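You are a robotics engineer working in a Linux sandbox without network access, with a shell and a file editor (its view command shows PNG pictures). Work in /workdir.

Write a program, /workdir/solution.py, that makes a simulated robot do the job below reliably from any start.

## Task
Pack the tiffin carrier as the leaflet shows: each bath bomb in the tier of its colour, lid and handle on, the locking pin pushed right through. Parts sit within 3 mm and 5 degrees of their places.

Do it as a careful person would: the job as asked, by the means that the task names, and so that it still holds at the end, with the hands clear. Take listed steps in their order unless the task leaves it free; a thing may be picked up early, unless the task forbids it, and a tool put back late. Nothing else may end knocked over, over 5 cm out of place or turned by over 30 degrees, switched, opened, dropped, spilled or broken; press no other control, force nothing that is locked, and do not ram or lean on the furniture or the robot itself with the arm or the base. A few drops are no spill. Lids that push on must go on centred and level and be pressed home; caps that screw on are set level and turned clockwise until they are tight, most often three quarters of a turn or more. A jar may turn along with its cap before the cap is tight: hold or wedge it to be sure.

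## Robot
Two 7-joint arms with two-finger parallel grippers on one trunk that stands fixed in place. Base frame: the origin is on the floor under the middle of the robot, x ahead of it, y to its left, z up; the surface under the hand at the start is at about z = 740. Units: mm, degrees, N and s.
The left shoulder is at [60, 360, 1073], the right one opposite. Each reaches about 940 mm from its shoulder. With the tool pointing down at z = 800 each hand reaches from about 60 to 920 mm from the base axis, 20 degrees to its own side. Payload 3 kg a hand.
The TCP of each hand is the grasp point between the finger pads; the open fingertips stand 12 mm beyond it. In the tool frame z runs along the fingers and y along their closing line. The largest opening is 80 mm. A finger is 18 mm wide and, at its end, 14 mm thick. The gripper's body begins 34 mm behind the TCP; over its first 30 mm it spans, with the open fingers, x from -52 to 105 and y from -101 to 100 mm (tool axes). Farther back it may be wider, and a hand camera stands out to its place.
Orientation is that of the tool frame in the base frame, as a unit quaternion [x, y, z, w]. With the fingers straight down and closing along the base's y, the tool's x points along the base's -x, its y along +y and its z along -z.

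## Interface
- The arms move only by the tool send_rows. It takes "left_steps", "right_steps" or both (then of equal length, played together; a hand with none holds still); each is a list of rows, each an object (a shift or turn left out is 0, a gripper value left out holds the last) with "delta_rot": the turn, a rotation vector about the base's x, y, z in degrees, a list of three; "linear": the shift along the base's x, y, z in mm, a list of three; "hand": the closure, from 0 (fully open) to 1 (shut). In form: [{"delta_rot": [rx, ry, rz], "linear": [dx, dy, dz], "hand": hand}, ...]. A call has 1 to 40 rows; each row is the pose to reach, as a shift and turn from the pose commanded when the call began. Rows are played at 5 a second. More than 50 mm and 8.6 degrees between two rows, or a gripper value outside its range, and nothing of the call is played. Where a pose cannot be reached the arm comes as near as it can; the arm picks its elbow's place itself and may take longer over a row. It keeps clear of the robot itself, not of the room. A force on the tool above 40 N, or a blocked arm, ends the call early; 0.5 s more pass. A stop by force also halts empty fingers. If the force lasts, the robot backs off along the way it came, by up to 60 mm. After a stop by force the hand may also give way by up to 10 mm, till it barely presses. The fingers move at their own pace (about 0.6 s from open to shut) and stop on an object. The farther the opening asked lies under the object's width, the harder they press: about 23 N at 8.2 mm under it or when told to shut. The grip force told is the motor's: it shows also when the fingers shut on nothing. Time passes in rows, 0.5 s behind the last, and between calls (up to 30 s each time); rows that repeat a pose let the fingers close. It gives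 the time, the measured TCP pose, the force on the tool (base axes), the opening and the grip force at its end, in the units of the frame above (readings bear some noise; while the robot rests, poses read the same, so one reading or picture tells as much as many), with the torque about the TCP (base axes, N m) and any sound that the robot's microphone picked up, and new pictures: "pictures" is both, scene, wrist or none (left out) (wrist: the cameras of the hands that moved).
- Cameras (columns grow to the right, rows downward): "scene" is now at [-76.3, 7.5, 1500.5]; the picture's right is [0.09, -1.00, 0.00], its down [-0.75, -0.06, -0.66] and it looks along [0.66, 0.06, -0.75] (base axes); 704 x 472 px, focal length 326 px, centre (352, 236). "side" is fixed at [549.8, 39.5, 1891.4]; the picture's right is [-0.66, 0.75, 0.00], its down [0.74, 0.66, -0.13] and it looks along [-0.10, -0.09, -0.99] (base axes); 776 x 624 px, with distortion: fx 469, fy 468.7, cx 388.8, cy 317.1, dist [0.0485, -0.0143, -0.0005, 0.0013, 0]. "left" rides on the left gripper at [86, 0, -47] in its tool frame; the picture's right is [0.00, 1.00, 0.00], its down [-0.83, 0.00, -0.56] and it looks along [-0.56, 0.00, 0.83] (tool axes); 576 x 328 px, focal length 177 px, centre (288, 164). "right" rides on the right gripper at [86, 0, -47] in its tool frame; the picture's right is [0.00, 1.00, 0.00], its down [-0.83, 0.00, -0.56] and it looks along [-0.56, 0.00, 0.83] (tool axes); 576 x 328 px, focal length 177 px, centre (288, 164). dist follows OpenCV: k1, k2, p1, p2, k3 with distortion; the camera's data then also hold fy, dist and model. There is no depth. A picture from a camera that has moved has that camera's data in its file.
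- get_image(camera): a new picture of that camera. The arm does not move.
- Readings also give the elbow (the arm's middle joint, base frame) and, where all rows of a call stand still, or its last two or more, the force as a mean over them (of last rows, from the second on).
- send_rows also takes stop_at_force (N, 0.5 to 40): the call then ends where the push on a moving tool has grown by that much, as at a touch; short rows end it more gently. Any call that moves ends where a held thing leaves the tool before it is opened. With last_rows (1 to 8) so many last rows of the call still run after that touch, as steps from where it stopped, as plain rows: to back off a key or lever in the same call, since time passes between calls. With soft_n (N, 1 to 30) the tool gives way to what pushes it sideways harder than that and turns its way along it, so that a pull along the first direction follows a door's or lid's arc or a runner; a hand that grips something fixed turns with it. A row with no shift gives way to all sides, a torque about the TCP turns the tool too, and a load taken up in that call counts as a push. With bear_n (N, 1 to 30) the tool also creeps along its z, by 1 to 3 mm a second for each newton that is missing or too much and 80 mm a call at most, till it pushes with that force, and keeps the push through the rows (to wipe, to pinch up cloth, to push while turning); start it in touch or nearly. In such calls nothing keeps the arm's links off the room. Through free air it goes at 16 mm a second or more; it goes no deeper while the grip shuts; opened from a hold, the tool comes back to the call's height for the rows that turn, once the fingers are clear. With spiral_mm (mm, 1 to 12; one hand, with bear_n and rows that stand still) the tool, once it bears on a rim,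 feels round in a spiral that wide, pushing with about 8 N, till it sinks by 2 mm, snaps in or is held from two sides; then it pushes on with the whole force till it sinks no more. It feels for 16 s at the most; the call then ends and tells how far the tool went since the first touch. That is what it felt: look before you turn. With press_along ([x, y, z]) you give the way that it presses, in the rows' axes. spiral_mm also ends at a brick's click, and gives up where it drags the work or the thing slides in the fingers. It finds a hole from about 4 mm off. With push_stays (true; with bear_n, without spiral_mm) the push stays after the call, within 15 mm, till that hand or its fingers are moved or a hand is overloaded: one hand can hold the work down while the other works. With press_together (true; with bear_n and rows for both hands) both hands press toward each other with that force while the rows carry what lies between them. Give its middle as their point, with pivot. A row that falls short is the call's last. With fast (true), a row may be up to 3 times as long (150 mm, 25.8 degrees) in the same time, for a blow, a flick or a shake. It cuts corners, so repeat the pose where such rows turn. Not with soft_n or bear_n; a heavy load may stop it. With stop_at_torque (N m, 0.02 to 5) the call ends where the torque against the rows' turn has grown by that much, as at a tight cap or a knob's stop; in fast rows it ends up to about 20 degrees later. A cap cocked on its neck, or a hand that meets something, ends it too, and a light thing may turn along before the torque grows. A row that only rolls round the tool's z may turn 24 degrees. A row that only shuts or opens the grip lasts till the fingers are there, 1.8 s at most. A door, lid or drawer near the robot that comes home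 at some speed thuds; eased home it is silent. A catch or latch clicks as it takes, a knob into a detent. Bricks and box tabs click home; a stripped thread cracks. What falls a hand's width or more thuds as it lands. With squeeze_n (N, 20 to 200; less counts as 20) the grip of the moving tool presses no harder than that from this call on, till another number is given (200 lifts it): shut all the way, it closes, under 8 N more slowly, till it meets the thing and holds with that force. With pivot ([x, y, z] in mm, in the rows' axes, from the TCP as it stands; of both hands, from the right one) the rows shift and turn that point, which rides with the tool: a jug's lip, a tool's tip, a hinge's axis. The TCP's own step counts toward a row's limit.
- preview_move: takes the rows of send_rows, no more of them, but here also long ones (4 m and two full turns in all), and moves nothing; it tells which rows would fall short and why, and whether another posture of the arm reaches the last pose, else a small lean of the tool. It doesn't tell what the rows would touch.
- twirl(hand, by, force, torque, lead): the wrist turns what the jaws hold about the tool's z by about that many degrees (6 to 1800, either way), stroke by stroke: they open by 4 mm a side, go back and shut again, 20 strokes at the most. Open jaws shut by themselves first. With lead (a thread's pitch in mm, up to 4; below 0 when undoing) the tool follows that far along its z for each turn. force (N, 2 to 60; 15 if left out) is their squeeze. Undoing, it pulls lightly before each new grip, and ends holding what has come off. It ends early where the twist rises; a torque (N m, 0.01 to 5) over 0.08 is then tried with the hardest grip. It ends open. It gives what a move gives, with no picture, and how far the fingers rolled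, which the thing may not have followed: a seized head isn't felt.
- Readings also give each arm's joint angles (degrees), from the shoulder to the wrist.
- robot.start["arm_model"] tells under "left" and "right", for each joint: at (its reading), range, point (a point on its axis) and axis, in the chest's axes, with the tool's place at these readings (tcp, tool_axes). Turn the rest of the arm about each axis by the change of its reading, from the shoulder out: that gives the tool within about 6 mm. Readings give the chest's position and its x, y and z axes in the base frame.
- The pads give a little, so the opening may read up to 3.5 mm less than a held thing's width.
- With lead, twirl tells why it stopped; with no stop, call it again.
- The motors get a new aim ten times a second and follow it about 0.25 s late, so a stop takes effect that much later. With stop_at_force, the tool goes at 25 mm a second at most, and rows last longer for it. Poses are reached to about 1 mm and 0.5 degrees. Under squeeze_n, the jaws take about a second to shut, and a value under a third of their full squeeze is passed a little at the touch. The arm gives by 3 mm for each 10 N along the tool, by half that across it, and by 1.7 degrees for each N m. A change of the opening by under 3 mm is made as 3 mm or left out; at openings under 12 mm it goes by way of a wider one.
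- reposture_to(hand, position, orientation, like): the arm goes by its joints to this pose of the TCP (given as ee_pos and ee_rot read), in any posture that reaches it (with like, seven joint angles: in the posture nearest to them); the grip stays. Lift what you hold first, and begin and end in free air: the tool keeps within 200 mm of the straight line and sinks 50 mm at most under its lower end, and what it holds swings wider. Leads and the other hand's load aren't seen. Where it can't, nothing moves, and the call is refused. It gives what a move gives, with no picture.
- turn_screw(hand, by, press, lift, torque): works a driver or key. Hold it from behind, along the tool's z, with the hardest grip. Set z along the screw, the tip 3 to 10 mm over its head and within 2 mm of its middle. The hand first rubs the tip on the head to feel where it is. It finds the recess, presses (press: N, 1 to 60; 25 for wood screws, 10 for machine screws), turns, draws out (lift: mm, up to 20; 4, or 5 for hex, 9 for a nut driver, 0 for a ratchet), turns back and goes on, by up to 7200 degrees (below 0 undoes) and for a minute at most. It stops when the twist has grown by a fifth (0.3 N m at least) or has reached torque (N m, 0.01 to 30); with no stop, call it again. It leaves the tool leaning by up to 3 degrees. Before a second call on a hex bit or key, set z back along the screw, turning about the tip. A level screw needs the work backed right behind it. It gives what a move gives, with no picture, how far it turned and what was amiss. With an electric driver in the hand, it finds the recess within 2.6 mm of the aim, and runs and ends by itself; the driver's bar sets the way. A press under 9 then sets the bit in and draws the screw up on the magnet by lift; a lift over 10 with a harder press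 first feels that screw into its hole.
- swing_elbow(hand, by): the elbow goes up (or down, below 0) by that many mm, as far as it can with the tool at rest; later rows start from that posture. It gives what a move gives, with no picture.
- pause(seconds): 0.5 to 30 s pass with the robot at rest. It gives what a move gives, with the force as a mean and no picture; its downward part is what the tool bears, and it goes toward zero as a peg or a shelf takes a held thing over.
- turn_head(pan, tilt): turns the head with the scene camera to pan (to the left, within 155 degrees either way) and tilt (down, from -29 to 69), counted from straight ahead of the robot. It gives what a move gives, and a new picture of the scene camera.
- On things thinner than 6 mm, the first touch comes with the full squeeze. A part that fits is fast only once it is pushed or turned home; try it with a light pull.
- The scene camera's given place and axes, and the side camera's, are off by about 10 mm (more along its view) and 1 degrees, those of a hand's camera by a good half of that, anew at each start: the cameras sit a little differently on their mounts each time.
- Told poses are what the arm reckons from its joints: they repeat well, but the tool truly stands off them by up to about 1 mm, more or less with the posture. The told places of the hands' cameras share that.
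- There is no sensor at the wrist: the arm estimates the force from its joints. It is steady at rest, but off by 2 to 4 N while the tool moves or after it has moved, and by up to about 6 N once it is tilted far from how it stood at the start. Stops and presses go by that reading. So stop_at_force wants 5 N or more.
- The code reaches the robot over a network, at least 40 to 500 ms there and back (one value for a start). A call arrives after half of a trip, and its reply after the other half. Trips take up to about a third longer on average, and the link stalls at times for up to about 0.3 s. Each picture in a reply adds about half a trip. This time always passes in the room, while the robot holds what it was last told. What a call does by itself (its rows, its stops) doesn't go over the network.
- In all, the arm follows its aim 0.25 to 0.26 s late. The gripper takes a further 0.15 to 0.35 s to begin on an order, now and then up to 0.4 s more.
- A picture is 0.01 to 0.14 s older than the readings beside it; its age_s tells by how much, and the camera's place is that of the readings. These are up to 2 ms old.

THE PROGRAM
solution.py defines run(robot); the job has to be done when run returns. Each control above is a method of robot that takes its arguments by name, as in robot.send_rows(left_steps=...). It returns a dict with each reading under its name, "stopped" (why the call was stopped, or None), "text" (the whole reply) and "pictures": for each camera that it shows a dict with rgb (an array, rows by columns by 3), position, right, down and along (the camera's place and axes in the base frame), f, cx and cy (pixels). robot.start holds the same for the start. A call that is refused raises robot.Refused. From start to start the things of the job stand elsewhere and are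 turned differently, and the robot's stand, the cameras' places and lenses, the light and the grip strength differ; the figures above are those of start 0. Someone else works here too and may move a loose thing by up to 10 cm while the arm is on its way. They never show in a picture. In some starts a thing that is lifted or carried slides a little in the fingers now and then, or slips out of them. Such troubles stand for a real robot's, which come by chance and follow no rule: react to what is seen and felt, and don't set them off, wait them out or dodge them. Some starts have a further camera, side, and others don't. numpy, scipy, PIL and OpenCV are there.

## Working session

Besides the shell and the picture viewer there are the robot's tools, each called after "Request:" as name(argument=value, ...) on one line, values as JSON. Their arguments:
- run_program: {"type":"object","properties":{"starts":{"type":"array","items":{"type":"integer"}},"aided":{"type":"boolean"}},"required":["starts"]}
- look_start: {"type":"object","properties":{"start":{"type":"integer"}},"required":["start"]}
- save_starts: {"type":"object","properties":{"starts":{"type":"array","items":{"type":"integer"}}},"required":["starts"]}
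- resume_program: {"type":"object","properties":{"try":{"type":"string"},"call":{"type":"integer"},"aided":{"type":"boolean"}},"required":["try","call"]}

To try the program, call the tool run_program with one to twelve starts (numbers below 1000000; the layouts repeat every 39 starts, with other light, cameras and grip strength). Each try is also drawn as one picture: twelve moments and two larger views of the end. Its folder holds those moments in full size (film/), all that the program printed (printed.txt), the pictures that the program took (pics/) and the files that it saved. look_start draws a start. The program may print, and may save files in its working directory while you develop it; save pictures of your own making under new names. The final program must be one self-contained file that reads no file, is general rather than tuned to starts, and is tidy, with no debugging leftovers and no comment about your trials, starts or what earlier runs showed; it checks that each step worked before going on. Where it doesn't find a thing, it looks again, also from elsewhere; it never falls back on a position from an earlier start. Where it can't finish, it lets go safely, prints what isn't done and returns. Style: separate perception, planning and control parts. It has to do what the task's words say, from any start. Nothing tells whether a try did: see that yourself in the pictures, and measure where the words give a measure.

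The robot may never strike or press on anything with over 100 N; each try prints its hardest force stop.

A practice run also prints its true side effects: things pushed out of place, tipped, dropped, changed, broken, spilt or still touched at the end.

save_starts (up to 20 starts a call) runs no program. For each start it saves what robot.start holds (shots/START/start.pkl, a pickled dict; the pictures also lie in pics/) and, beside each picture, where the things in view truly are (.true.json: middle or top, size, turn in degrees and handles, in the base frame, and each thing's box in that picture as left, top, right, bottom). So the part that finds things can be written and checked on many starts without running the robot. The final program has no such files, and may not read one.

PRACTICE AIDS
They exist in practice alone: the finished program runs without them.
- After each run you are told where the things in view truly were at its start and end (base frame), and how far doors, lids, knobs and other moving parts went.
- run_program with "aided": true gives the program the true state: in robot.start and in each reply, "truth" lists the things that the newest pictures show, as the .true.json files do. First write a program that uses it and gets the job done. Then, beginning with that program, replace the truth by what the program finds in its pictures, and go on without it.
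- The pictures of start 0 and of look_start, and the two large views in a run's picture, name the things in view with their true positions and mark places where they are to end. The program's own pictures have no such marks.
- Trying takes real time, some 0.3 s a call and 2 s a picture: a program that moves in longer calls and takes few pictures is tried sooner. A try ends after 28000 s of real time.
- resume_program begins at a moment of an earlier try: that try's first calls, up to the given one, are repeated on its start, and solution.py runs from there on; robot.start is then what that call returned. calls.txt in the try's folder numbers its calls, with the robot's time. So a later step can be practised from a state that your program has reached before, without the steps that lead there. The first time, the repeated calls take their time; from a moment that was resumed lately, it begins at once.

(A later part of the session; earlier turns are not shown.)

```bash
cd /workdir && cat src/c_scene.py
```

```text
# How far a fit may move a thing, in mm and degrees along and about its parent's axes.
STANDING = np.array([4, 4, 0.05, 0.02, 0.02, 4])
LOOSE = np.array([3, 3, 3, 3, 3, 3])
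PLAY = np.array([0.7, 0.7, 0.1, 0.1, 0.1, 1.5])  # of a part on its seat
GRIPPED = np.array([1.2, 1.5, 2.5, 2, 3, 1.5])
# The share of a thing's outline that has to lie on edges of the picture: anywhere, and where it is expected.
SEEN, FAINT = 0.45, 0.33
CLEAR, CERTAIN = 0.6, 0.72  # the same where any pose is open, and where no other pose need be tried
LEAST_OUTLINE = 20  # with fewer points of its outline in view, a thing counts as out of sight


class Scene:
    """All things of the job, and the means to find them and to measure their poses in pictures."""

    def __init__(self):
        self.frame, self.lid, self.handle, self.pin = make_frame(), make_lid(), make_handle(), make_pin()
        self.rest, self.leaflet = make_rest(), make_leaflet()
        self.tiers, self.bombs = [make_tier(c) for c in COLOURS], [make_bomb(c) for c in COLOURS]
        self.parts = [*self.tiers, *self.bombs, self.lid, self.frame, self.handle, self.pin]
        self.things = [*self.parts, self.rest, self.leaflet]

    def known(self):
        return [thing for thing in self.things if thing.known]

    def members(self, thing):
        """The thing and all that it carries."""
        return [member for member in self.known() if thing in member.lineage]

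    def held(self):
        return next((part for part in self.parts if part.parent in HANDS), None)

    def slack(self, thing, views):
        """Height and lean are left to a fit only where they are open, and on the table only with several pictures."""
        if thing is self.pin and all(view.hand == thing.parent for view in views):
            return GRIPPED * (1, 1, 0.4, 1, 0.1, 1)  # its own hand's camera sees it edge on
        if thing.parent in HANDS:
            return GRIPPED
        return LOOSE if thing.parent is self.frame or (len(views) > 2 if thing.perches else not thing.level) else STANDING

    def fit(self, views, things, reaches=(4, 2.5, 1.5), calibrate=False):
        """Moves the things till their outlines lie on the pictures' edges; with calibrate the cameras' mounts, too.

        Every picture but the last is allowed a small error of its arm's pose, and every part they carry its play."""
        eyes = list({view.eye for view in views}) if calibrate else []
        riders = [member for thing in things for member in self.members(thing) if member not in things]
        slots = {item: 6 * k + np.arange(6) for k, item in enumerate([*things, *riders, *eyes, *views])}
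        spreads = [self.slack(thing, views) for thing in things] + [PLAY] * len(riders) + [np.repeat((6.0, 0.7), 3)] * len(eyes)
        total = np.zeros(6 * len(slots))
        for view in views:
            doubt = 1 if calibrate else 0.001 if view is views[-1] else 1 if view.hand == views[-1].hand else 3
            spreads.append(np.repeat((0.35, 0.05), 3) * doubt)
            total[slots[view]] = view.arm_error
        stiffness = np.concatenate(spreads) ** -2.0
        for thing in things:
            if thing.parent in HANDS:
                total[slots[thing]] = difference(thing.pose @ inv(thing.gripped), np.eye(4))
        for reach in reaches:
            contours = [Contour(view, member, self.known()) for view in views for member in (*things, *riders)]
            terms = [self.linearised(contour, reach, slots) for contour in contours if len(contour) >= 5]
            step = np.zeros_like(total)
            for tolerance in (reach, reach / 2, reach / 3, reach / 4):
                matrix, pull = np.diag(stiffness), -stiffness * total
                for columns, slopes, offsets, weights in terms:
                    weights = weights / (1 + ((offsets - slopes @ step[columns]) / tolerance) ** 2) / 0.8 ** 2
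                    # An outline that is half a pixel too wide or too narrow all round says little about the range.
                    weighted = (slopes - weights @ slopes / (weights.sum() + 0.5 ** -2)) * weights[:, None]
                    matrix[np.ix_(columns, columns)] += weighted.T @ slopes
                    pull[columns] += weighted.T @ offsets
                step = np.linalg.solve(matrix, pull)
            for thing, spread in zip(things, spreads):
                pivot = np.eye(4) if thing.parent in HANDS else thing.pose
                motion = step[slots[thing]] * ((1, 1, 0, 0, 0, 1) if spread is STANDING else 1)
                thing.pose = moved(pivot, motion) @ inv(pivot) @ thing.pose
            for eye in eyes:
                eye.correction = moved(eye.correction, step[slots[eye]])
            for view in views:
                view.nudge(step[slots[view]])
            for item in (*things, *eyes, *views):
                total[slots[item]] += step[slots[item]]

    @staticmethod
    def linearised(contour, reach, slots):
        """A contour's offsets from the picture's edges, and how they change with the unknowns that bear on them."""
        view = contour.view
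        points, gradients = contour.gradients()
        blocks = {}
        for thing in filter(slots.__contains__, contour.thing.lineage):
            parent = thing.parent_pose(view.tools)
            blocks[thing] = levers(points, gradients, parent, (parent if thing.parent in HANDS else view.place(thing))[:3, 3])
        if view.eye in slots:
            blocks[view.eye] = -levers(points, gradients, view.told, view.camera[:3, 3])
        if contour.thing.holder != view.hand:
            blocks[view] = -levers(points, gradients, np.eye(4), view.camera[:3, 3])
        return np.concatenate([slots[item] for item in blocks]), np.hstack(list(blocks.values())), *contour.measure(reach)

    def support(self, views, thing, tolerance=1.5):
        """The share of the visible outline of a thing and its load that lies on edges, and that outline's length."""
        hits = length = 0
        for view, member in itertools.product(views, self.members(thing)):
            contour = Contour(view, member, self.known())
            if len(contour):
                offsets, weights = contour.measure(max(2, tolerance))
                hits, length = hits + ((np.abs(offsets) < tolerance) & (weights > 0.25)).sum(), length + len(contour)
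        return hits / (length + 5), length

    def likeness(self, thing):
        """The thing with its load as one body, whose topmost member comes first."""
        members = self.members(thing)
        if len(members) <= 1:
            return thing
        tools = dict.fromkeys(HANDS, np.eye(4))
        frames = {member: inv(thing.placed(tools)) @ member.placed(tools) for member in members}
        members.sort(key=lambda member: -carry(frames[member], member.solids[0].centre)[2])
        solids = [solid.at(frames[member]) for member in members if member not in self.bombs for solid in member.solids]
        return Thing(thing.name, solids, twins=thing.twins)

    def adopt(self, views, thing, matches, tries=3):
        """Fits the thing from the likeliest of some (score, pose). Leaves it at the best, and gives its support."""
        matches, best = sorted(matches, key=lambda match: -match[0])[:tries], (0.0, 0.0, None)
        for score, thing.pose in matches:
            if score > 0.6 * matches[0][0]:
                self.fit(views, [thing], (6, 4, 2.5))
                if thing in self.tiers and thing.parent is None:
                    thing.pose = thing.pose @ spin(Z, lug_bearing(views, thing))
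                    self.fit(views, [thing], (2,))
                share, length = self.support(views, thing, 2)
                share *= length >= LEAST_OUTLINE and not self.mistaken(views, thing, share)
                best = max(best, (share * score, share, thing.pose), key=lambda match: match[0])
        thing.pose = best[2]
        return best[1]

    def mistaken(self, views, thing, share):
        """Whether a round part was fitted to a spot of the table where the pictures show another that looks much the same."""
        radii = {part: np.ptp(part.corners[:, 1]) / 2 for part in (*self.bombs, *self.tiers, self.frame)
                 if part.known and part.parent is None and abs(part.pose[2, 3] - TABLE) < 3}
        return thing in radii and any(
            rival is not thing and norm((rival.pose - thing.pose)[:2, 3]) < radius + radii[thing] - 8
            and self.support(views, rival, 3)[0] >= max(SEEN, 0.8 * share) for rival, radius in radii.items())

    def find(self, views, thing, around=None, radius=150, least=SEEN):
        """Seeks a thing on the table, everywhere or near a point. Gives its support; if that is too low, 0 and no change."""
        before, body = (thing.parent, thing.pose), self.likeness(thing)
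        thing.parent = None
        starts = sightings(views, body, (*thing.stances, *thing.perches), around, radius)
        share = self.adopt(views, thing, [climb(views, body, start, scatter_on_table) for start in starts])
        if share < least:
            thing.parent, thing.pose, share = *before, 0.0
        return share

    def find_fallen(self, views, part, around, least):
        """Like find, for a part that may lean, lie on its side or rest on another thing."""
        before, body = (part.parent, part.pose), self.likeness(part)
        part.parent = None
        starts = sightings(views, body, [shift(z=height) for height in range(5, 200, 20)], around, 250)
        climbs = sorted((climb(views, body, start, scatter_freely) for start in starts), key=lambda match: -match[0])
        turns = [np.eye(4)] + [spin(Z, yaw) @ spin(X, 90) for yaw in range(0, 360, 30)]
        poses, spots, centre = [], [], body.solids[0].centre
        for _, found in climbs:
            if len(spots) < 3 and all(norm(carry(found, centre) - spot) > 15 for spot in spots):
                spots.append(carry(found, centre))
                poses += [found] + [pose(spots[-1]) @ turn @ pose(-centre) for turn in turns]
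        # Upside down a round part looks much the same, so the more upright pose is preferred.
        matches = [(1 + 0.1 * placed[2, 2], placed) for placed in poses if placed[2, 2] > -0.5 or part.perches]
        share = self.adopt(views, part, matches, len(matches))
        if share < least:
            part.parent, part.pose, share = *before, 0.0
        return share

    def find_on_way(self, views, part, way, least):
        """Like find, for a part that has left the hand on its way into the frame, wherever on that way it rests."""
        def support_at(placed):
            part.pose = placed
            return self.support(views, part, 2)[0]

        before, part.parent = (part.parent, part.pose), self.frame
        part.pose = max(leg(way[1], way[-1], 2.5), key=support_at)
        share, length = self.track(views, part)
        if share < least or length < LEAST_OUTLINE:
            part.parent, part.pose, share = *before, 0.0
        return share

    def find_again(self, views, part, around, way):
        """Seeks a lost part, given the way on which it was last bound for the frame. Gives whether it is found.

        One picture may show it in a tier, two clearly on that way or on the table; any other pose takes three."""
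        if part in self.bombs and any(self.find_in_tier(views[-1], part, tier) for tier in self.empty_tiers(views[-1])):
            return True
        if len(views) < 2:
            return False
        share = self.find_on_way(views[-3:], part, way, SEEN) if way else 0
        share = self.find(views[-6:], part, around, least=max(SEEN, share + 0.1)) or share
        if share >= CERTAIN or len(views) < 3:
            return share >= CERTAIN
        if part.grasps and self.find_fallen(views[-3:], part, around, max(CLEAR, share + 0.1)):
            in_frame = inv(self.frame.pose) @ part.pose
            if way and min(norm((in_frame - stop)[:3] @ (*part.middle, 1)) for stop in leg(way[1], way[-1], 5)) < 12:
                part.parent, part.pose = self.frame, in_frame
            return True
        return share > 0

    def find_leaflet(self, views):
        """The leaflet stands behind the work and faces the robot. Its white alone doesn't tell it from a wall."""
        spots = np.array([shift(x, y, TABLE) @ spin(Z, yaw)
                          for x in range(600, 950, 7) for y in range(-300, 401, 50) for yaw in range(-114, -65, 4)])
        starts = spots[np.argsort(-resemblance(views, self.leaflet, spots))[:3]]
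        self.adopt(views, self.leaflet, [climb(views, self.leaflet, start, scatter_on_table) for start in starts])

    def track(self, views, thing, drag=0):
        """Measures a thing that should be close to where it is believed, and gives its support and its outline's length.

        It may also have been dragged a part of the given way, or have slid down in the fingers; a tier on the table may
        have its lugs elsewhere. A fit from such a start has to be clearly the better one."""
        before, best = (thing.pose, thing.gripped), (-1,)
        if thing.parent in HANDS:
            drag = views[-1].tools[thing.parent][2, :3] * -14
        trials = [(np.eye(4), (2.5, 1.5), 1.1), (np.eye(4), (6, 4, 2.5, 1.5), 1)]
        if norm(drag) > 5:
            trials += [(pose(drag * part), (4, 2.5, 1.5), 1) for part in (0.25, 0.5, 0.75, 1)]
        if thing in self.tiers and thing.parent is None:
            trials.append((thing.pose @ spin(Z, lug_bearing(views, thing)) @ inv(thing.pose), (4, 2.5, 1.5), 1))
        for motion, reaches, favour in trials:
            thing.pose, thing.gripped = (motion @ start for start in before)
            self.fit(views, [thing], reaches)
            share, length = self.support(views, thing)
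            best = max(best, (favour * share * (length + 5), share, length, thing.pose, thing.gripped), key=lambda t: t[0])
            if share > 0.85 and length > 60:
                break
        _, share, length, *fitted = best
        thing.pose, thing.gripped = fitted if share >= FAINT and length >= LEAST_OUTLINE else before
        return share, length

    def try_other_face(self, views, part):
        """A fall may have turned a tier or a bath bomb over. It is taken to have, if that fits the pictures clearly better."""
        share, before = self.track(views, part)[0], (part.solids, part.pose)
        if part in self.tiers:
            part.pose = part.pose @ turned_over(TIER_RIM)
        else:  # a bath bomb is handled the same either way up
            part.solids = [solid.at(turned_over(BOMB_TOP)) for solid in part.solids]
        if self.track(views, part)[0] < max(CLEAR, share + 0.1):
            part.solids, part.pose = before

    def empty_tiers(self, view):
        """Yields the tiers that are believed empty and that the picture shows from close above."""
        for tier in self.tiers:
            if self.members(tier) == [tier] and tier.holder is None:
                sight = (view.camera - view.place(tier))[:3, 3]
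                if norm(sight) < 330 and angle_between(sight, Z) < 45 and self.track([view], tier)[0] >= SEEN:
                    yield tier

    def find_in_tier(self, view, bomb, tier):
        """Seeks a bath bomb in a tier. Either face shows as a disc of its colour, and in its own tier as a brighter one."""
        cell, others, seat = 0.5, [thing for thing in self.known() if thing is not bomb], tier.pose
        if tier.parent is self.frame:  # it has some play on its seat, and the bath bomb's place counts from its rim
            self.fit([view], [tier], (2.5, 1.5))
        placed, tier.pose = view.place(tier), seat
        grid = np.mgrid[-50:50:cell, -50:50:cell].transpose(1, 2, 0)
        points = carry(placed, np.dstack([grid, np.full(grid.shape[:2], TIER_FLOOR + BOMB_TOP - 1)]))
        pixels, ranges = view.project(points), norm(points - view.camera[:3, 3], axis=-1)[::4, ::4]
        clear = view.trace(pixels[::4, ::4].reshape(-1, 2), others)[0].reshape(ranges.shape) > ranges
        clear = cv2.erode(np.kron(clear, np.ones((4, 4))) * sample(view.open_sight, pixels), np.ones((9, 9)))

        def mean(values, inner, outer):
            radii = norm(np.mgrid[-60:61, -60:61], axis=0) * cell
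            ring = ((radii >= inner) & (radii < outer)).astype(float)
            return cv2.filter2D(values * clear, -1, ring) / (cv2.filter2D(clear, -1, ring) + 1e-6)

        colour = bomb.solids[0].material
        brightness = np.log(sample(view.rgb, pixels).max(-1) + 10)
        signal = brightness if colour == tier.solids[0].material else view.shows(colour, pixels)
        score = np.maximum(*(mean(signal, edge - 2.5, edge) - mean(signal, edge, edge + 2.5) for edge in (23.5, 25)))
        best = np.unravel_index((score * (norm(grid, axis=-1) < 18)).argmax(), score.shape)
        found = score[best] > 0.28
        if found:
            bomb.parent, bomb.pose = tier, shift(*grid[best], TIER_FLOOR)
        return found

    def find_in_hand(self, views, part):
        """Seeks a part that may have slid or turned between the fingers."""
        before, body = part.pose, self.likeness(part)
        body.parent = part.parent
        score, part.gripped = climb(views, body, before, scatter_in_grip)
        found = self.adopt(views, part, [(score, part.gripped)]) >= SEEN
        part.pose = part.gripped = part.pose if found else before
        return found


@lru_cache(32)
def probes(thing):
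    """For each material of a thing, points just inside and well outside its edges, with weights of either sign."""
    groups, rng = {}, np.random.default_rng(0)
    for solid in thing.solids:
        start, end, first, second = solid.edges
        pick = rng.choice(len(start), 200, p=norm(end - start, axis=1) / norm(end - start, axis=1).sum())
        middle, outward = (start + end)[pick] / 2, unit(first + second)[pick]
        depth = np.clip(0.25 * solid.radius, 5, 25)
        inner = middle - outward * min(0.4 * thickness(solid), depth)
        outer = middle + outward * depth
        free = np.min([part.distance(outer) for part in thing.solids if part.material == solid.material], 0) > depth / 2
        count = int(np.clip(solid.radius * 1.2, 8, 70))
        groups.setdefault(solid.material, []).append(np.stack([inner[free][:count], outer[free][:count]], 1))
    pairs = {material: np.vstack(group) for material, group in groups.items()}
    shares = unit([len(pair) ** 0.25 for pair in pairs.values()]) ** 2
    return [(material, pair.reshape(-1, 3), np.tile((1, -1), len(pair)) * share / len(pair))
            for (material, pair), share in zip(pairs.items(), shares)]


def thickness(solid):
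    return np.ptp(solid.corners @ solid.planes[:, :3].T, axis=0).min()


def resemblance(views, thing, poses):
    """For each pose, how much more the thing's inside than its surroundings look like its materials."""
    total = np.zeros(len(poses))
    for view in views:
        frames = (inv(view.camera) @ thing.parent_pose(view.tools) @ poses).astype(np.float32)
        for material, points, weights in probes(thing):
            local = points.astype(np.float32) @ frames[:, :3, :3].transpose(0, 2, 1) + frames[:, None, :3, 3]
            total += view.shows(material, view.pixels(local)) @ weights
    return total


def sightings(views, thing, stances, around, radius):
    """Yields a pose for each stance and each spot of the table over which the pictures show the thing's main material."""
    mark, cell = thing.solids[0], 5.0
    grid = np.mgrid[150:1150:cell, -650:750:cell].transpose(1, 2, 0)
    for stance in stances:
        centre = carry(stance, mark.centre)
        points = np.dstack([grid, np.full(grid.shape[:2], TABLE + centre[2])])
        pixels = [view.project(points) for view in views]
        votes = sum(view.shows(mark.material, at) for view, at in zip(views, pixels))
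        votes /= sum(sample(view.open_sight, at) for view, at in zip(views, pixels)) + 0.5
        size = 0.5 * mark.radius / cell
        votes = cv2.GaussianBlur(votes, (0, 0), size) - cv2.GaussianBlur(votes, (0, 0), 2 * size)
        if around is not None:
            votes[norm(grid - around[:2], axis=-1) > radius] = 0
        peaks = (votes == cv2.dilate(votes, np.ones((7, 7)))) & (votes > max(0.3 * votes.max(), 0.01))
        for spot in grid[peaks][np.argsort(-votes[peaks])[:4]]:
            yield shift(*(spot - centre[:2]), TABLE) @ stance


def scatter_freely(thing, poses, scale, rng, shifts=(1, 1, 1), turns=(1, 1, 1)):
    """The poses, shifted and turned at random about the thing's main solid."""
    mark, count = thing.solids[0], len(poses)
    angles = rng.normal(0, np.where(rng.random((count, 1)) < scale, 120, 10 * scale), (count, 3)) * turns
    centres = poses[:, :3] @ (*mark.centre, 1) + rng.normal(0, scale * (4 + 0.15 * mark.radius), (count, 3)) * shifts
    poses[:, :3, :3] = Rotation.from_rotvec(angles, degrees=True).as_matrix() @ poses[:, :3, :3]
    poses[:, :3, 3] = centres - poses[:, :3, :3] @ mark.centre
    return poses


scatter_on_table = partial(scatter_freely, shifts=(1, 1, 0), turns=(0, 0, 1))


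def scatter_in_grip(thing, poses, scale, rng):
    """The poses, slid and turned at random in the plane of the finger pads."""
    steps = rng.normal(0, scale, (len(poses), 6)) * (5, 0.5, 5, 2, 12, 2)
    poses[:, :3] = Rotation.from_rotvec(steps[:, 3:], degrees=True).as_matrix() @ poses[:, :3]
    poses[:, :3, 3] += steps[:, :3]
    return poses


def climb(views, thing, start, scatter):
    """A random search from a pose toward more resemblance. Gives the best score and its pose."""
    rng, poses = np.random.default_rng(0), start[None]
    for scale in (1, 0.7, 0.5, 0.3, 0.15):
        parents = poses[rng.integers(len(poses), size=100 if thing.twins is ROUND else 240)]
        trials = np.vstack([poses, scatter(thing, parents, scale, rng)])
        scores = resemblance(views, thing, trials)
        poses = trials[np.argsort(-scores)[:8]]
    return scores.max(), poses[0]


def lug_bearing(views, tier):
    """How far the tier's lugs stand turned from where they are believed. They show as pairs of specks around it."""
    angles, body, total = np.radians(np.arange(0, 360, 2)), Solid("", disc(0, TIER_RIM + 1, 45.5)), np.zeros(180)
    rings = np.array([np.column_stack([radius * np.cos(angles), radius * np.sin(angles), np.full(180, height)])
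                      for radius in (48, 50, 52) for height in (28, 32)])
    for view in views:
        frame = view.place(tier)
        eye, pixels = carry(inv(frame), view.camera[:3, 3]), view.project(carry(frame, rings))
        clear = np.isinf(body.first_hit(eye, unit(rings.reshape(-1, 3) - eye))).reshape(-1, 180)
        clear &= sample(view.open_sight, pixels) > 0.99
        logs = np.log(sample(view.rgb, pixels) + 8)
        specks = np.minimum(norm(logs - median_filter(logs, (1, 21, 1), mode="wrap"), axis=-1), 0.5) * clear
        total += (specks - clear * specks.sum() / max(clear.sum(), 1)).mean(0) * min(1, 200 / norm(eye)) ** 2
    total = total[:90] + total[90:]
    return wrap(2.0 * (sum(np.roll(total, step) for step in (-6, -5, 5, 6)) - total).argmax(), 180)
```

```bash
cd /workdir && cat src/b_models.py src/f_control.py
```

```text
# ======================================================================================
# Models of the parts and of the hands
# ======================================================================================

TABLE, NEAR_EDGE = 740.0, 250.0  # its height, and the x from which on there surely is table
COLOURS = ("green", "yellow", "pink", "blue")  # the leaflet's order, from the bottom up
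HANDS = ("left", "right")
DOWN = spin(Y, 180)  # the tool, pointing straight down
FINGER_REACH = 12.0  # of the fingertips beyond the TCP
CAMERA = shift(86, 0, -47) @ spin(Y, -34)  # on the tool; it looks along its z

# Heights above each part's own underside.
TIER_FLOOR, TIER_RIM, TIER_FOOT, LUG_BOTTOM = 7.0, 38.0, 4.0, 22.5
FRAME_RIM, HANDLE_SEAT, UPRIGHT_HOLE, UPRIGHT_TOP = 9.8, 164.5, 176.2, 187.7
GRIP_AXIS, BOMB_TOP, REST_BOARD = 67.3, 22.0, 8.0
# The handle's half length, and the pin, whose origin is where its head meets its shaft.
SOCKET_FACE, SHAFT = 53.0, 119.3

ROUND, TWOFOLD = [spin(Z, yaw) for yaw in range(0, 360, 20)], [spin(Z, 0), spin(Z, 180)]

Grasp = namedtuple("Grasp", "tool width opening release cost spread", defaults=(0,))
Grasp.__doc__ = """The tool's pose on a part, the part's width there, the opening before, the widening after, a handicap,
and, inside a tier, the opening to which the fingers spread for the last stretch of their way."""
LAST_STRETCH = 10.0
BOMB_GRIP = 13.0  # how far down a bath bomb the fingers reach


class Thing:
    """A rigid thing. Its pose is told in its parent: the base frame (None), a hand (its name) or another thing."""

    def __init__(self, name, solids, stances=(np.eye(4),), perches=(), twins=(np.eye(4),), grasps=(), topples=()):
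        self.name, self.solids, self.grasps = name, solids, grasps
        self.stances, self.perches = stances, perches  # its poses over a point of the table: on it, and on the rest
        self.topples = topples  # leaning poses from which it falls on its foot
        self.twins = twins  # turns that leave it looking the same
        self.pose = self.parent = None
        self.gripped = np.eye(4)  # its pose in the hand when it was taken, or after it last slid

    def __repr__(self):
        return self.name

    @property
    def lineage(self):
        """The thing itself, what it rests on or hangs in, and so on outward."""
        return [self] + (self.parent.lineage if isinstance(self.parent, Thing) else [self.parent])

    @property
    def known(self):
        return all(thing.pose is not None for thing in self.lineage[:-1])

    @property
    def holder(self):
        return self.lineage[-1]

    @property
    def level(self):
        """Whether it lies flat on the table or on the floor of a tier, either way up."""
        bottom = carry(self.pose, self.corners)[:, 2].min()
        return abs(self.pose[2, 2]) > 0.9999 and abs(bottom - (TIER_FLOOR if self.parent else TABLE)) < 0.1

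    @property
    def overturned(self):
        """Whether it has to be toppled: it lies upside down, or was taken up so."""
        return bool(self.topples) and self.pose[2, 2] * (1 if self.parent in HANDS else -1) > 0.4

    @property
    def standing(self):
        return self.level and not self.overturned

    def parent_pose(self, tools):
        if isinstance(self.parent, Thing):
            return self.parent.placed(tools)
        return np.eye(4) if self.parent is None else tools[self.parent]

    def placed(self, tools):
        """Its pose in the base frame, with the hands at the given poses."""
        return self.parent_pose(tools) @ self.pose

    @cached_property
    def corners(self):
        return np.vstack([solid.corners for solid in self.solids])

    @cached_property
    def middle(self):
        return (self.corners.min(0) + self.corners.max(0)) / 2

    @cached_property
    def cloud(self):
        return np.vstack([solid.surface for solid in self.solids])


def mirrored(material, corners, axes="x"):
    """The solid and its mirror images across the named axes."""
    signs = [(1, -1) if axis in axes else (1,) for axis in "xyz"]
    return [Solid(material, corners * sign) for sign in itertools.product(*signs)]


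def disc(bottom, top, radius, top_radius=None):
    return rod(Z * bottom, Z * top, radius, top_radius)


def from_above(point, yaw=0, tilt=0):
    """The tool at a point, turned about the vertical, and tilted about its closing line toward its camera."""
    return pose(point) @ spin(Z, yaw) @ spin(Y, -tilt) @ DOWN


def turned_over(height):
    return shift(z=height) @ spin(X, 180)


def make_bomb(colour):
    grasps = [Grasp(from_above(Z * (BOMB_TOP - BOMB_GRIP), yaw, tilt) @ shift(z=-FINGER_REACH), 47.5, 62, 3.1, abs(tilt))
              for yaw in range(0, 360, 20) for tilt in (0, -20, 20, -50, 50)]
    return Thing(f"{colour} bath bomb", [Solid(colour, disc(0, 20.5, 24.6, 23.3))], twins=ROUND, grasps=grasps)


def grasps_in_tier(bomb):
    """Inside a tier the fingers have room only across its middle, square to the way that the bath bomb lies off it."""
    middle = Z * (TIER_FLOOR + BOMB_TOP + 2.5 - LAST_STRETCH + FINGER_REACH)
    return [Grasp(inv(bomb.pose) @ from_above(middle, bearing(bomb.pose[:, 3]) + yaw), 47.5, 44, 3.1, 0, 51.4) for yaw in (0, 180)]


def make_tier(colour):
    cup = Solid(colour, disc(TIER_FOOT, TIER_RIM, 44), hollow=disc(TIER_FLOOR, 60, 40.8))
    lug = np.vstack([box((42.6, 54), (7.8, 11.1), (LUG_BOTTOM + 4, 34)), box((42.6, 54), (10.7, 11.1), (LUG_BOTTOM,))])
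    # The wall is pinched between the lugs, with the fingertips just above the bath bomb.
    # A tier that lies on its side is taken slantwise.
    wall = (0, 42.2, TIER_FLOOR + BOMB_TOP + 2.3 + FINGER_REACH)
    grasps = [Grasp(spin(Z, side + aside) @ from_above(wall, yaw, tilt), 3.5 + abs(tilt) / 50, 16, 9, abs(aside) + abs(2 * tilt))
              for side, yaw in itertools.product((0, 180), repeat=2) for aside in (0, -25, 25, -50, 50) for tilt in (0, -45, 45)]
    # One that lies upside down is taken by a pair of lugs, and stood aslant on the other pair.
    for tilt, side, twin in itertools.product((0, 15, 30, 50), (1, -1), TWOFOLD):
        sin, cos = np.sin(np.radians(tilt)), np.cos(np.radians(tilt))
        point = (44.5 + FINGER_REACH * sin + 9 * cos, 0, 2.5 + FINGER_REACH * cos + 9 * sin)
        grasps.append(Grasp(turned_over(TIER_RIM) @ twin @ from_above(point, 90 + 90 * side, side * tilt), 22, 34, 10, 0))
    leans = [spin(Y, angle) for angle in (65, -65, 85, -85)]
    topples = [shift(z=-carry(lean, np.vstack([lug, lug * (-1, 1, 1)]))[:, 2].min()) @ lean for lean in leans]
    solids = [cup, Solid(colour, disc(0, TIER_FOOT, 39.5)), *mirrored("brass", lug, "xy")]
    return Thing(f"{colour} tier", solids, twins=TWOFOLD, grasps=grasps, topples=topples)


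def make_frame():
    base = Solid("brass", disc(0, FRAME_RIM, 44), hollow=disc(4, 20, 40.8))
    upright = np.vstack([box((45.8, 49.2), (-6.6, 6.6), (0, 182)), box((46, 49), (-3.8, 3.8), (UPRIGHT_TOP,))])
    return Thing("frame", [base, *mirrored("brass", upright)], twins=TWOFOLD)


def make_lid():
    dome = Solid("white", np.vstack([disc(TIER_FOOT, 6.7, 44), disc(6.7, 14, 30, 12)]))
    solids = [dome, Solid("white", disc(0, TIER_FOOT, 39.5)), Solid("brass", disc(14, 28, 10))]
    grasps = [Grasp(from_above(Z * (27.5 + abs(tilt) / 10), yaw, tilt), 19, 36, 10, abs(tilt) / 4)
              for yaw in range(0, 360, 20) for tilt in (0, -20, 20)]
    return Thing("lid", solids, twins=ROUND, grasps=grasps)


def make_handle():
    solids = [Solid("grip", rod((-27.5, 0, GRIP_AXIS), (27.5, 0, GRIP_AXIS), 7.7))]
    solids += mirrored("brass", box((42, SOCKET_FACE), (-10.4, 10.4), (0, 27.1)))
    bend = [(32 + 15.5 * np.cos(a), 0, GRIP_AXIS - 15.5 * (1 - np.sin(a))) for a in np.radians([0, 30, 60, 90])]
    bow = [(47.5, 0, 27.1), *bend, (26.5, 0, GRIP_AXIS)]
    for start, end in zip(bow, bow[1:]):
        solids += mirrored("brass", rod(start, end, 2.8))
    grasps = [Grasp(from_above(Z * (GRIP_AXIS - 3), yaw, tilt), 14.5, 36, 12, abs(tilt) / 20)
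              for yaw in (0, 180) for tilt in (0, -15, 15, -30, 30)]
    # A handle that lies on its side is taken slantwise by a socket, so that the same grip can set it upright.
    grasps += [Grasp(from_above((end * 47.5, side * 7, 19), 90 * facing, -side * facing * tilt), 10.5, 24, 8, 4)
               for end, side, facing in itertools.product((1, -1), repeat=3) for tilt in (30, 40, 50, 60, 70, 90)]
    stances = [np.eye(4), shift(z=10.4) @ spin(X, 92.5)]
    return Thing("handle", solids, stances, [shift(z=REST_BOARD)], TWOFOLD, grasps)


def make_pin():
    solids = [Solid("red", rod(X * -19.5, X * 0, 6.9)), Solid("steel", rod(X * 0, X * (SHAFT - 5), 2.3)),
              Solid("steel", rod(X * (SHAFT - 5), X * SHAFT, 2.3, 0.8))]
    # The hand leans back, clear of the handle and best so far that it sees the tip, with its fingers behind the head's face.
    grasps = []
    for lift, tilt, extra in itertools.product((0, 3, 9.8), (20, 30, 40, 45, 50, 55, 60), (0, 3)):
        back = extra + 1 + FINGER_REACH * np.sin(np.radians(tilt)) + 9 * np.cos(np.radians(tilt))
        if back < 21:
            handicap = lift / 4 + max((tilt - 40) / 10, (40 - tilt) / 3) + extra
            grasps.append(Grasp(from_above((-back, 0, lift), 180, -tilt), 13.5, 26, 10, handicap))
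    # Where its head is boxed in, it is first shifted by its shaft.
    grasps += [Grasp(from_above((x, 0, 7.3 + x * 0.04), yaw), 4.3, 16, 9, 3 + x / 25) for x in (20, 45, 70) for yaw in (0, 180)]
    rolls = [spin(X, roll) for roll in (0, -15, 15, -30, 30, -45, 45)]
    return Thing("locking pin", solids, [shift(z=6.6) @ spin(Y, 2.2)], [shift(z=22.1)], rolls, grasps)


def make_rest():
    blocks = [box((x - 4, x + 4), (-33, -13), (REST_BOARD, 24)) for x in (-30, 45)]
    board = box((-65, 65), (-37.5, 37.5), (0, REST_BOARD))
    return Thing("handle rest", [Solid("wood", corners) for corners in (board, *blocks)])


def make_leaflet():
    sheet = np.vstack([box((-210, 210), (0, 4), (0,)), box((-210, 210), (152, 156), (266,))])
    return Thing("leaflet", [Solid("paper", sheet)])


@lru_cache(None)
def fingers(opening):
    tip = box((-9, 9), (0, 13.2), (-7, FINGER_REACH))
    root = np.vstack([box((-9, 9), (0, 14), (-7,)), box((-10.5, 10.5), (0, 26.5), (-36, -20))])
    return [solid for corners in (tip, root) for solid in mirrored("hand", corners + Y * opening / 2, "y")]


PALM = [Solid("hand", corners) for corners in (
    np.vstack([box((-18, 18), (-103, 103), (-34,)), box((-31, 31), (-103, 103), (-100, -92))]),  # body
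    box((-52, -20), (-16, 16), (-85, -45)),  # connector
    np.vstack([box((74, 93), (-14, 14), (-48,)), box((74, 108), (-14, 14), (-83, -66))]),  # camera
    np.vstack([box((25,), (-10, 10), (-108, -85)), box((85,), (-10, 10), (-85, -62))]),  # its stalk
    np.vstack([disc(-160, -100, 45), box((-30, 30), (-97, 60), (-150, -112))]),  # flange
    disc(-295, -160, 46))]  # wrist


def hand_solids(opening):
    return fingers(round(opening)) + PALM


# ======================================================================================
# Control
# ======================================================================================

class Trouble(Exception):
    """A step didn't go as planned."""


class Rig:
    """The robot's arms, grippers and hand cameras."""

    def __init__(self, robot):
        self.robot, self.reading, self.arm_model = robot, robot.start, robot.start["arm_model"]
        self.aims = self.tools  # the commanded poses, from which rows are counted
        self.eyes = {hand: Eye() for hand in HANDS}

    @property
    def tools(self):
        return {hand: pose(self.reading[f"{hand}_ee_pos"], Rotation.from_quat(self.reading[f"{hand}_ee_rot"]).as_matrix())
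                for hand in HANDS}

    @property
    def openings(self):
        return {hand: self.reading[f"{hand}_grip_width"] for hand in HANDS}

    def joints(self, hand):
        return np.array(self.reading[f"{hand}_joint angles"])

    def miss(self, hand, target):
        """How far the tool is from a pose, in mm and in degrees."""
        return norm(difference(target, self.tools[hand]).reshape(2, 3), axis=1)

    def holds(self, hand, width):
        """Whether the fingers press on something of about that width."""
        return self.reading[f"{hand}_grasp_force"] > 3 and abs(self.openings[hand] - width) < np.clip(0.4 * width, 2.5, 8)

    def send(self, hand, rows, **options):
        try:
            self.reading = self.robot.send_rows(**{f"{hand}_steps": rows}, **options)
        except self.robot.Refused as refusal:
            raise Trouble(f"a move was refused: {refusal}") from refusal
        if self.reading["stopped"]:
            self.aims[hand] = self.tools[hand]

    def view(self, hand):
        picture = self.robot.get_image(camera=hand)["pictures"][hand]
        return View(picture, self.eyes[hand], hand, self.tools, self.openings)

    def follow(self, hand, poses, **options):
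        """Plays the poses. Gives False if the move was stopped or fell short."""
        steps = [difference(target, self.aims[hand]) for target in leg(self.aims[hand], poses[0]) + poses[1:] + poses[-1:]]
        self.send(hand, [{"linear": step[:3].tolist(), "delta_rot": step[3:].tolist()} for step in steps], **options)
        arrived = not self.reading["stopped"] and (self.miss(hand, poses[-1]) <= (8, 3)).all()
        self.aims[hand] = poses[-1] if arrived else self.tools[hand]
        return arrived

    def slide(self, hand, target, guard=None):
        """Goes straight to a pose; with a guard slowly, and no farther than to a touch of that force."""
        options = {} if guard is None else {"stop_at_force": guard}
        step = 20 if guard is None else max(5, self.miss(hand, target)[0] / 19)
        return self.follow(hand, leg(self.aims[hand], target, step), **options)

    def trim(self, hand, target, tolerance=(0.8, 0.5)):
        """In free air, takes out what is left between the tool and a pose close by."""
        for _ in range(3):
            if (self.miss(hand, target) <= tolerance).all():
                break
            self.aims[hand] = self.tools[hand]
            self.slide(hand, target)

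    def grip(self, hand, opening):
        """Drives the fingers to an opening, or against what is between them. Gives the opening reached."""
        self.send(hand, [{"hand": 1 - opening / 80}] * 7)
        return self.openings[hand]

    def release(self, hand, widening):
        """Opens the fingers by so much. If they stall, they are shut and opened anew."""
        width = self.openings[hand]
        for extra in (0, 0, 0.5, 1, 4):
            if self.grip(hand, width + widening + extra) > width + 0.65 * widening:
                return
            self.grip(hand, 0)
        raise Trouble(f"the {hand} hand doesn't open")

    def rearrange(self, control, hand, **arguments):
        """Changes the arm's posture by one of the robot's own controls, if it can."""
        with suppress(self.robot.Refused):
            self.reading = control(hand=hand, **arguments)
            self.aims[hand] = self.tools[hand]

    def raise_elbow(self, hand, height):
        self.rearrange(self.robot.swing_elbow, hand, by=float(height))

    def reposture(self, hand, joints):
        """Brings the arm into the posture nearest to these joint angles, and the tool back to where it is."""
        tool = self.tools[hand]
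        self.rearrange(self.robot.reposture_to, hand, position=tool[:3, 3].tolist(), like=joints.tolist(),
                       orientation=Rotation.from_matrix(tool[:3, :3]).as_quat().tolist())
```

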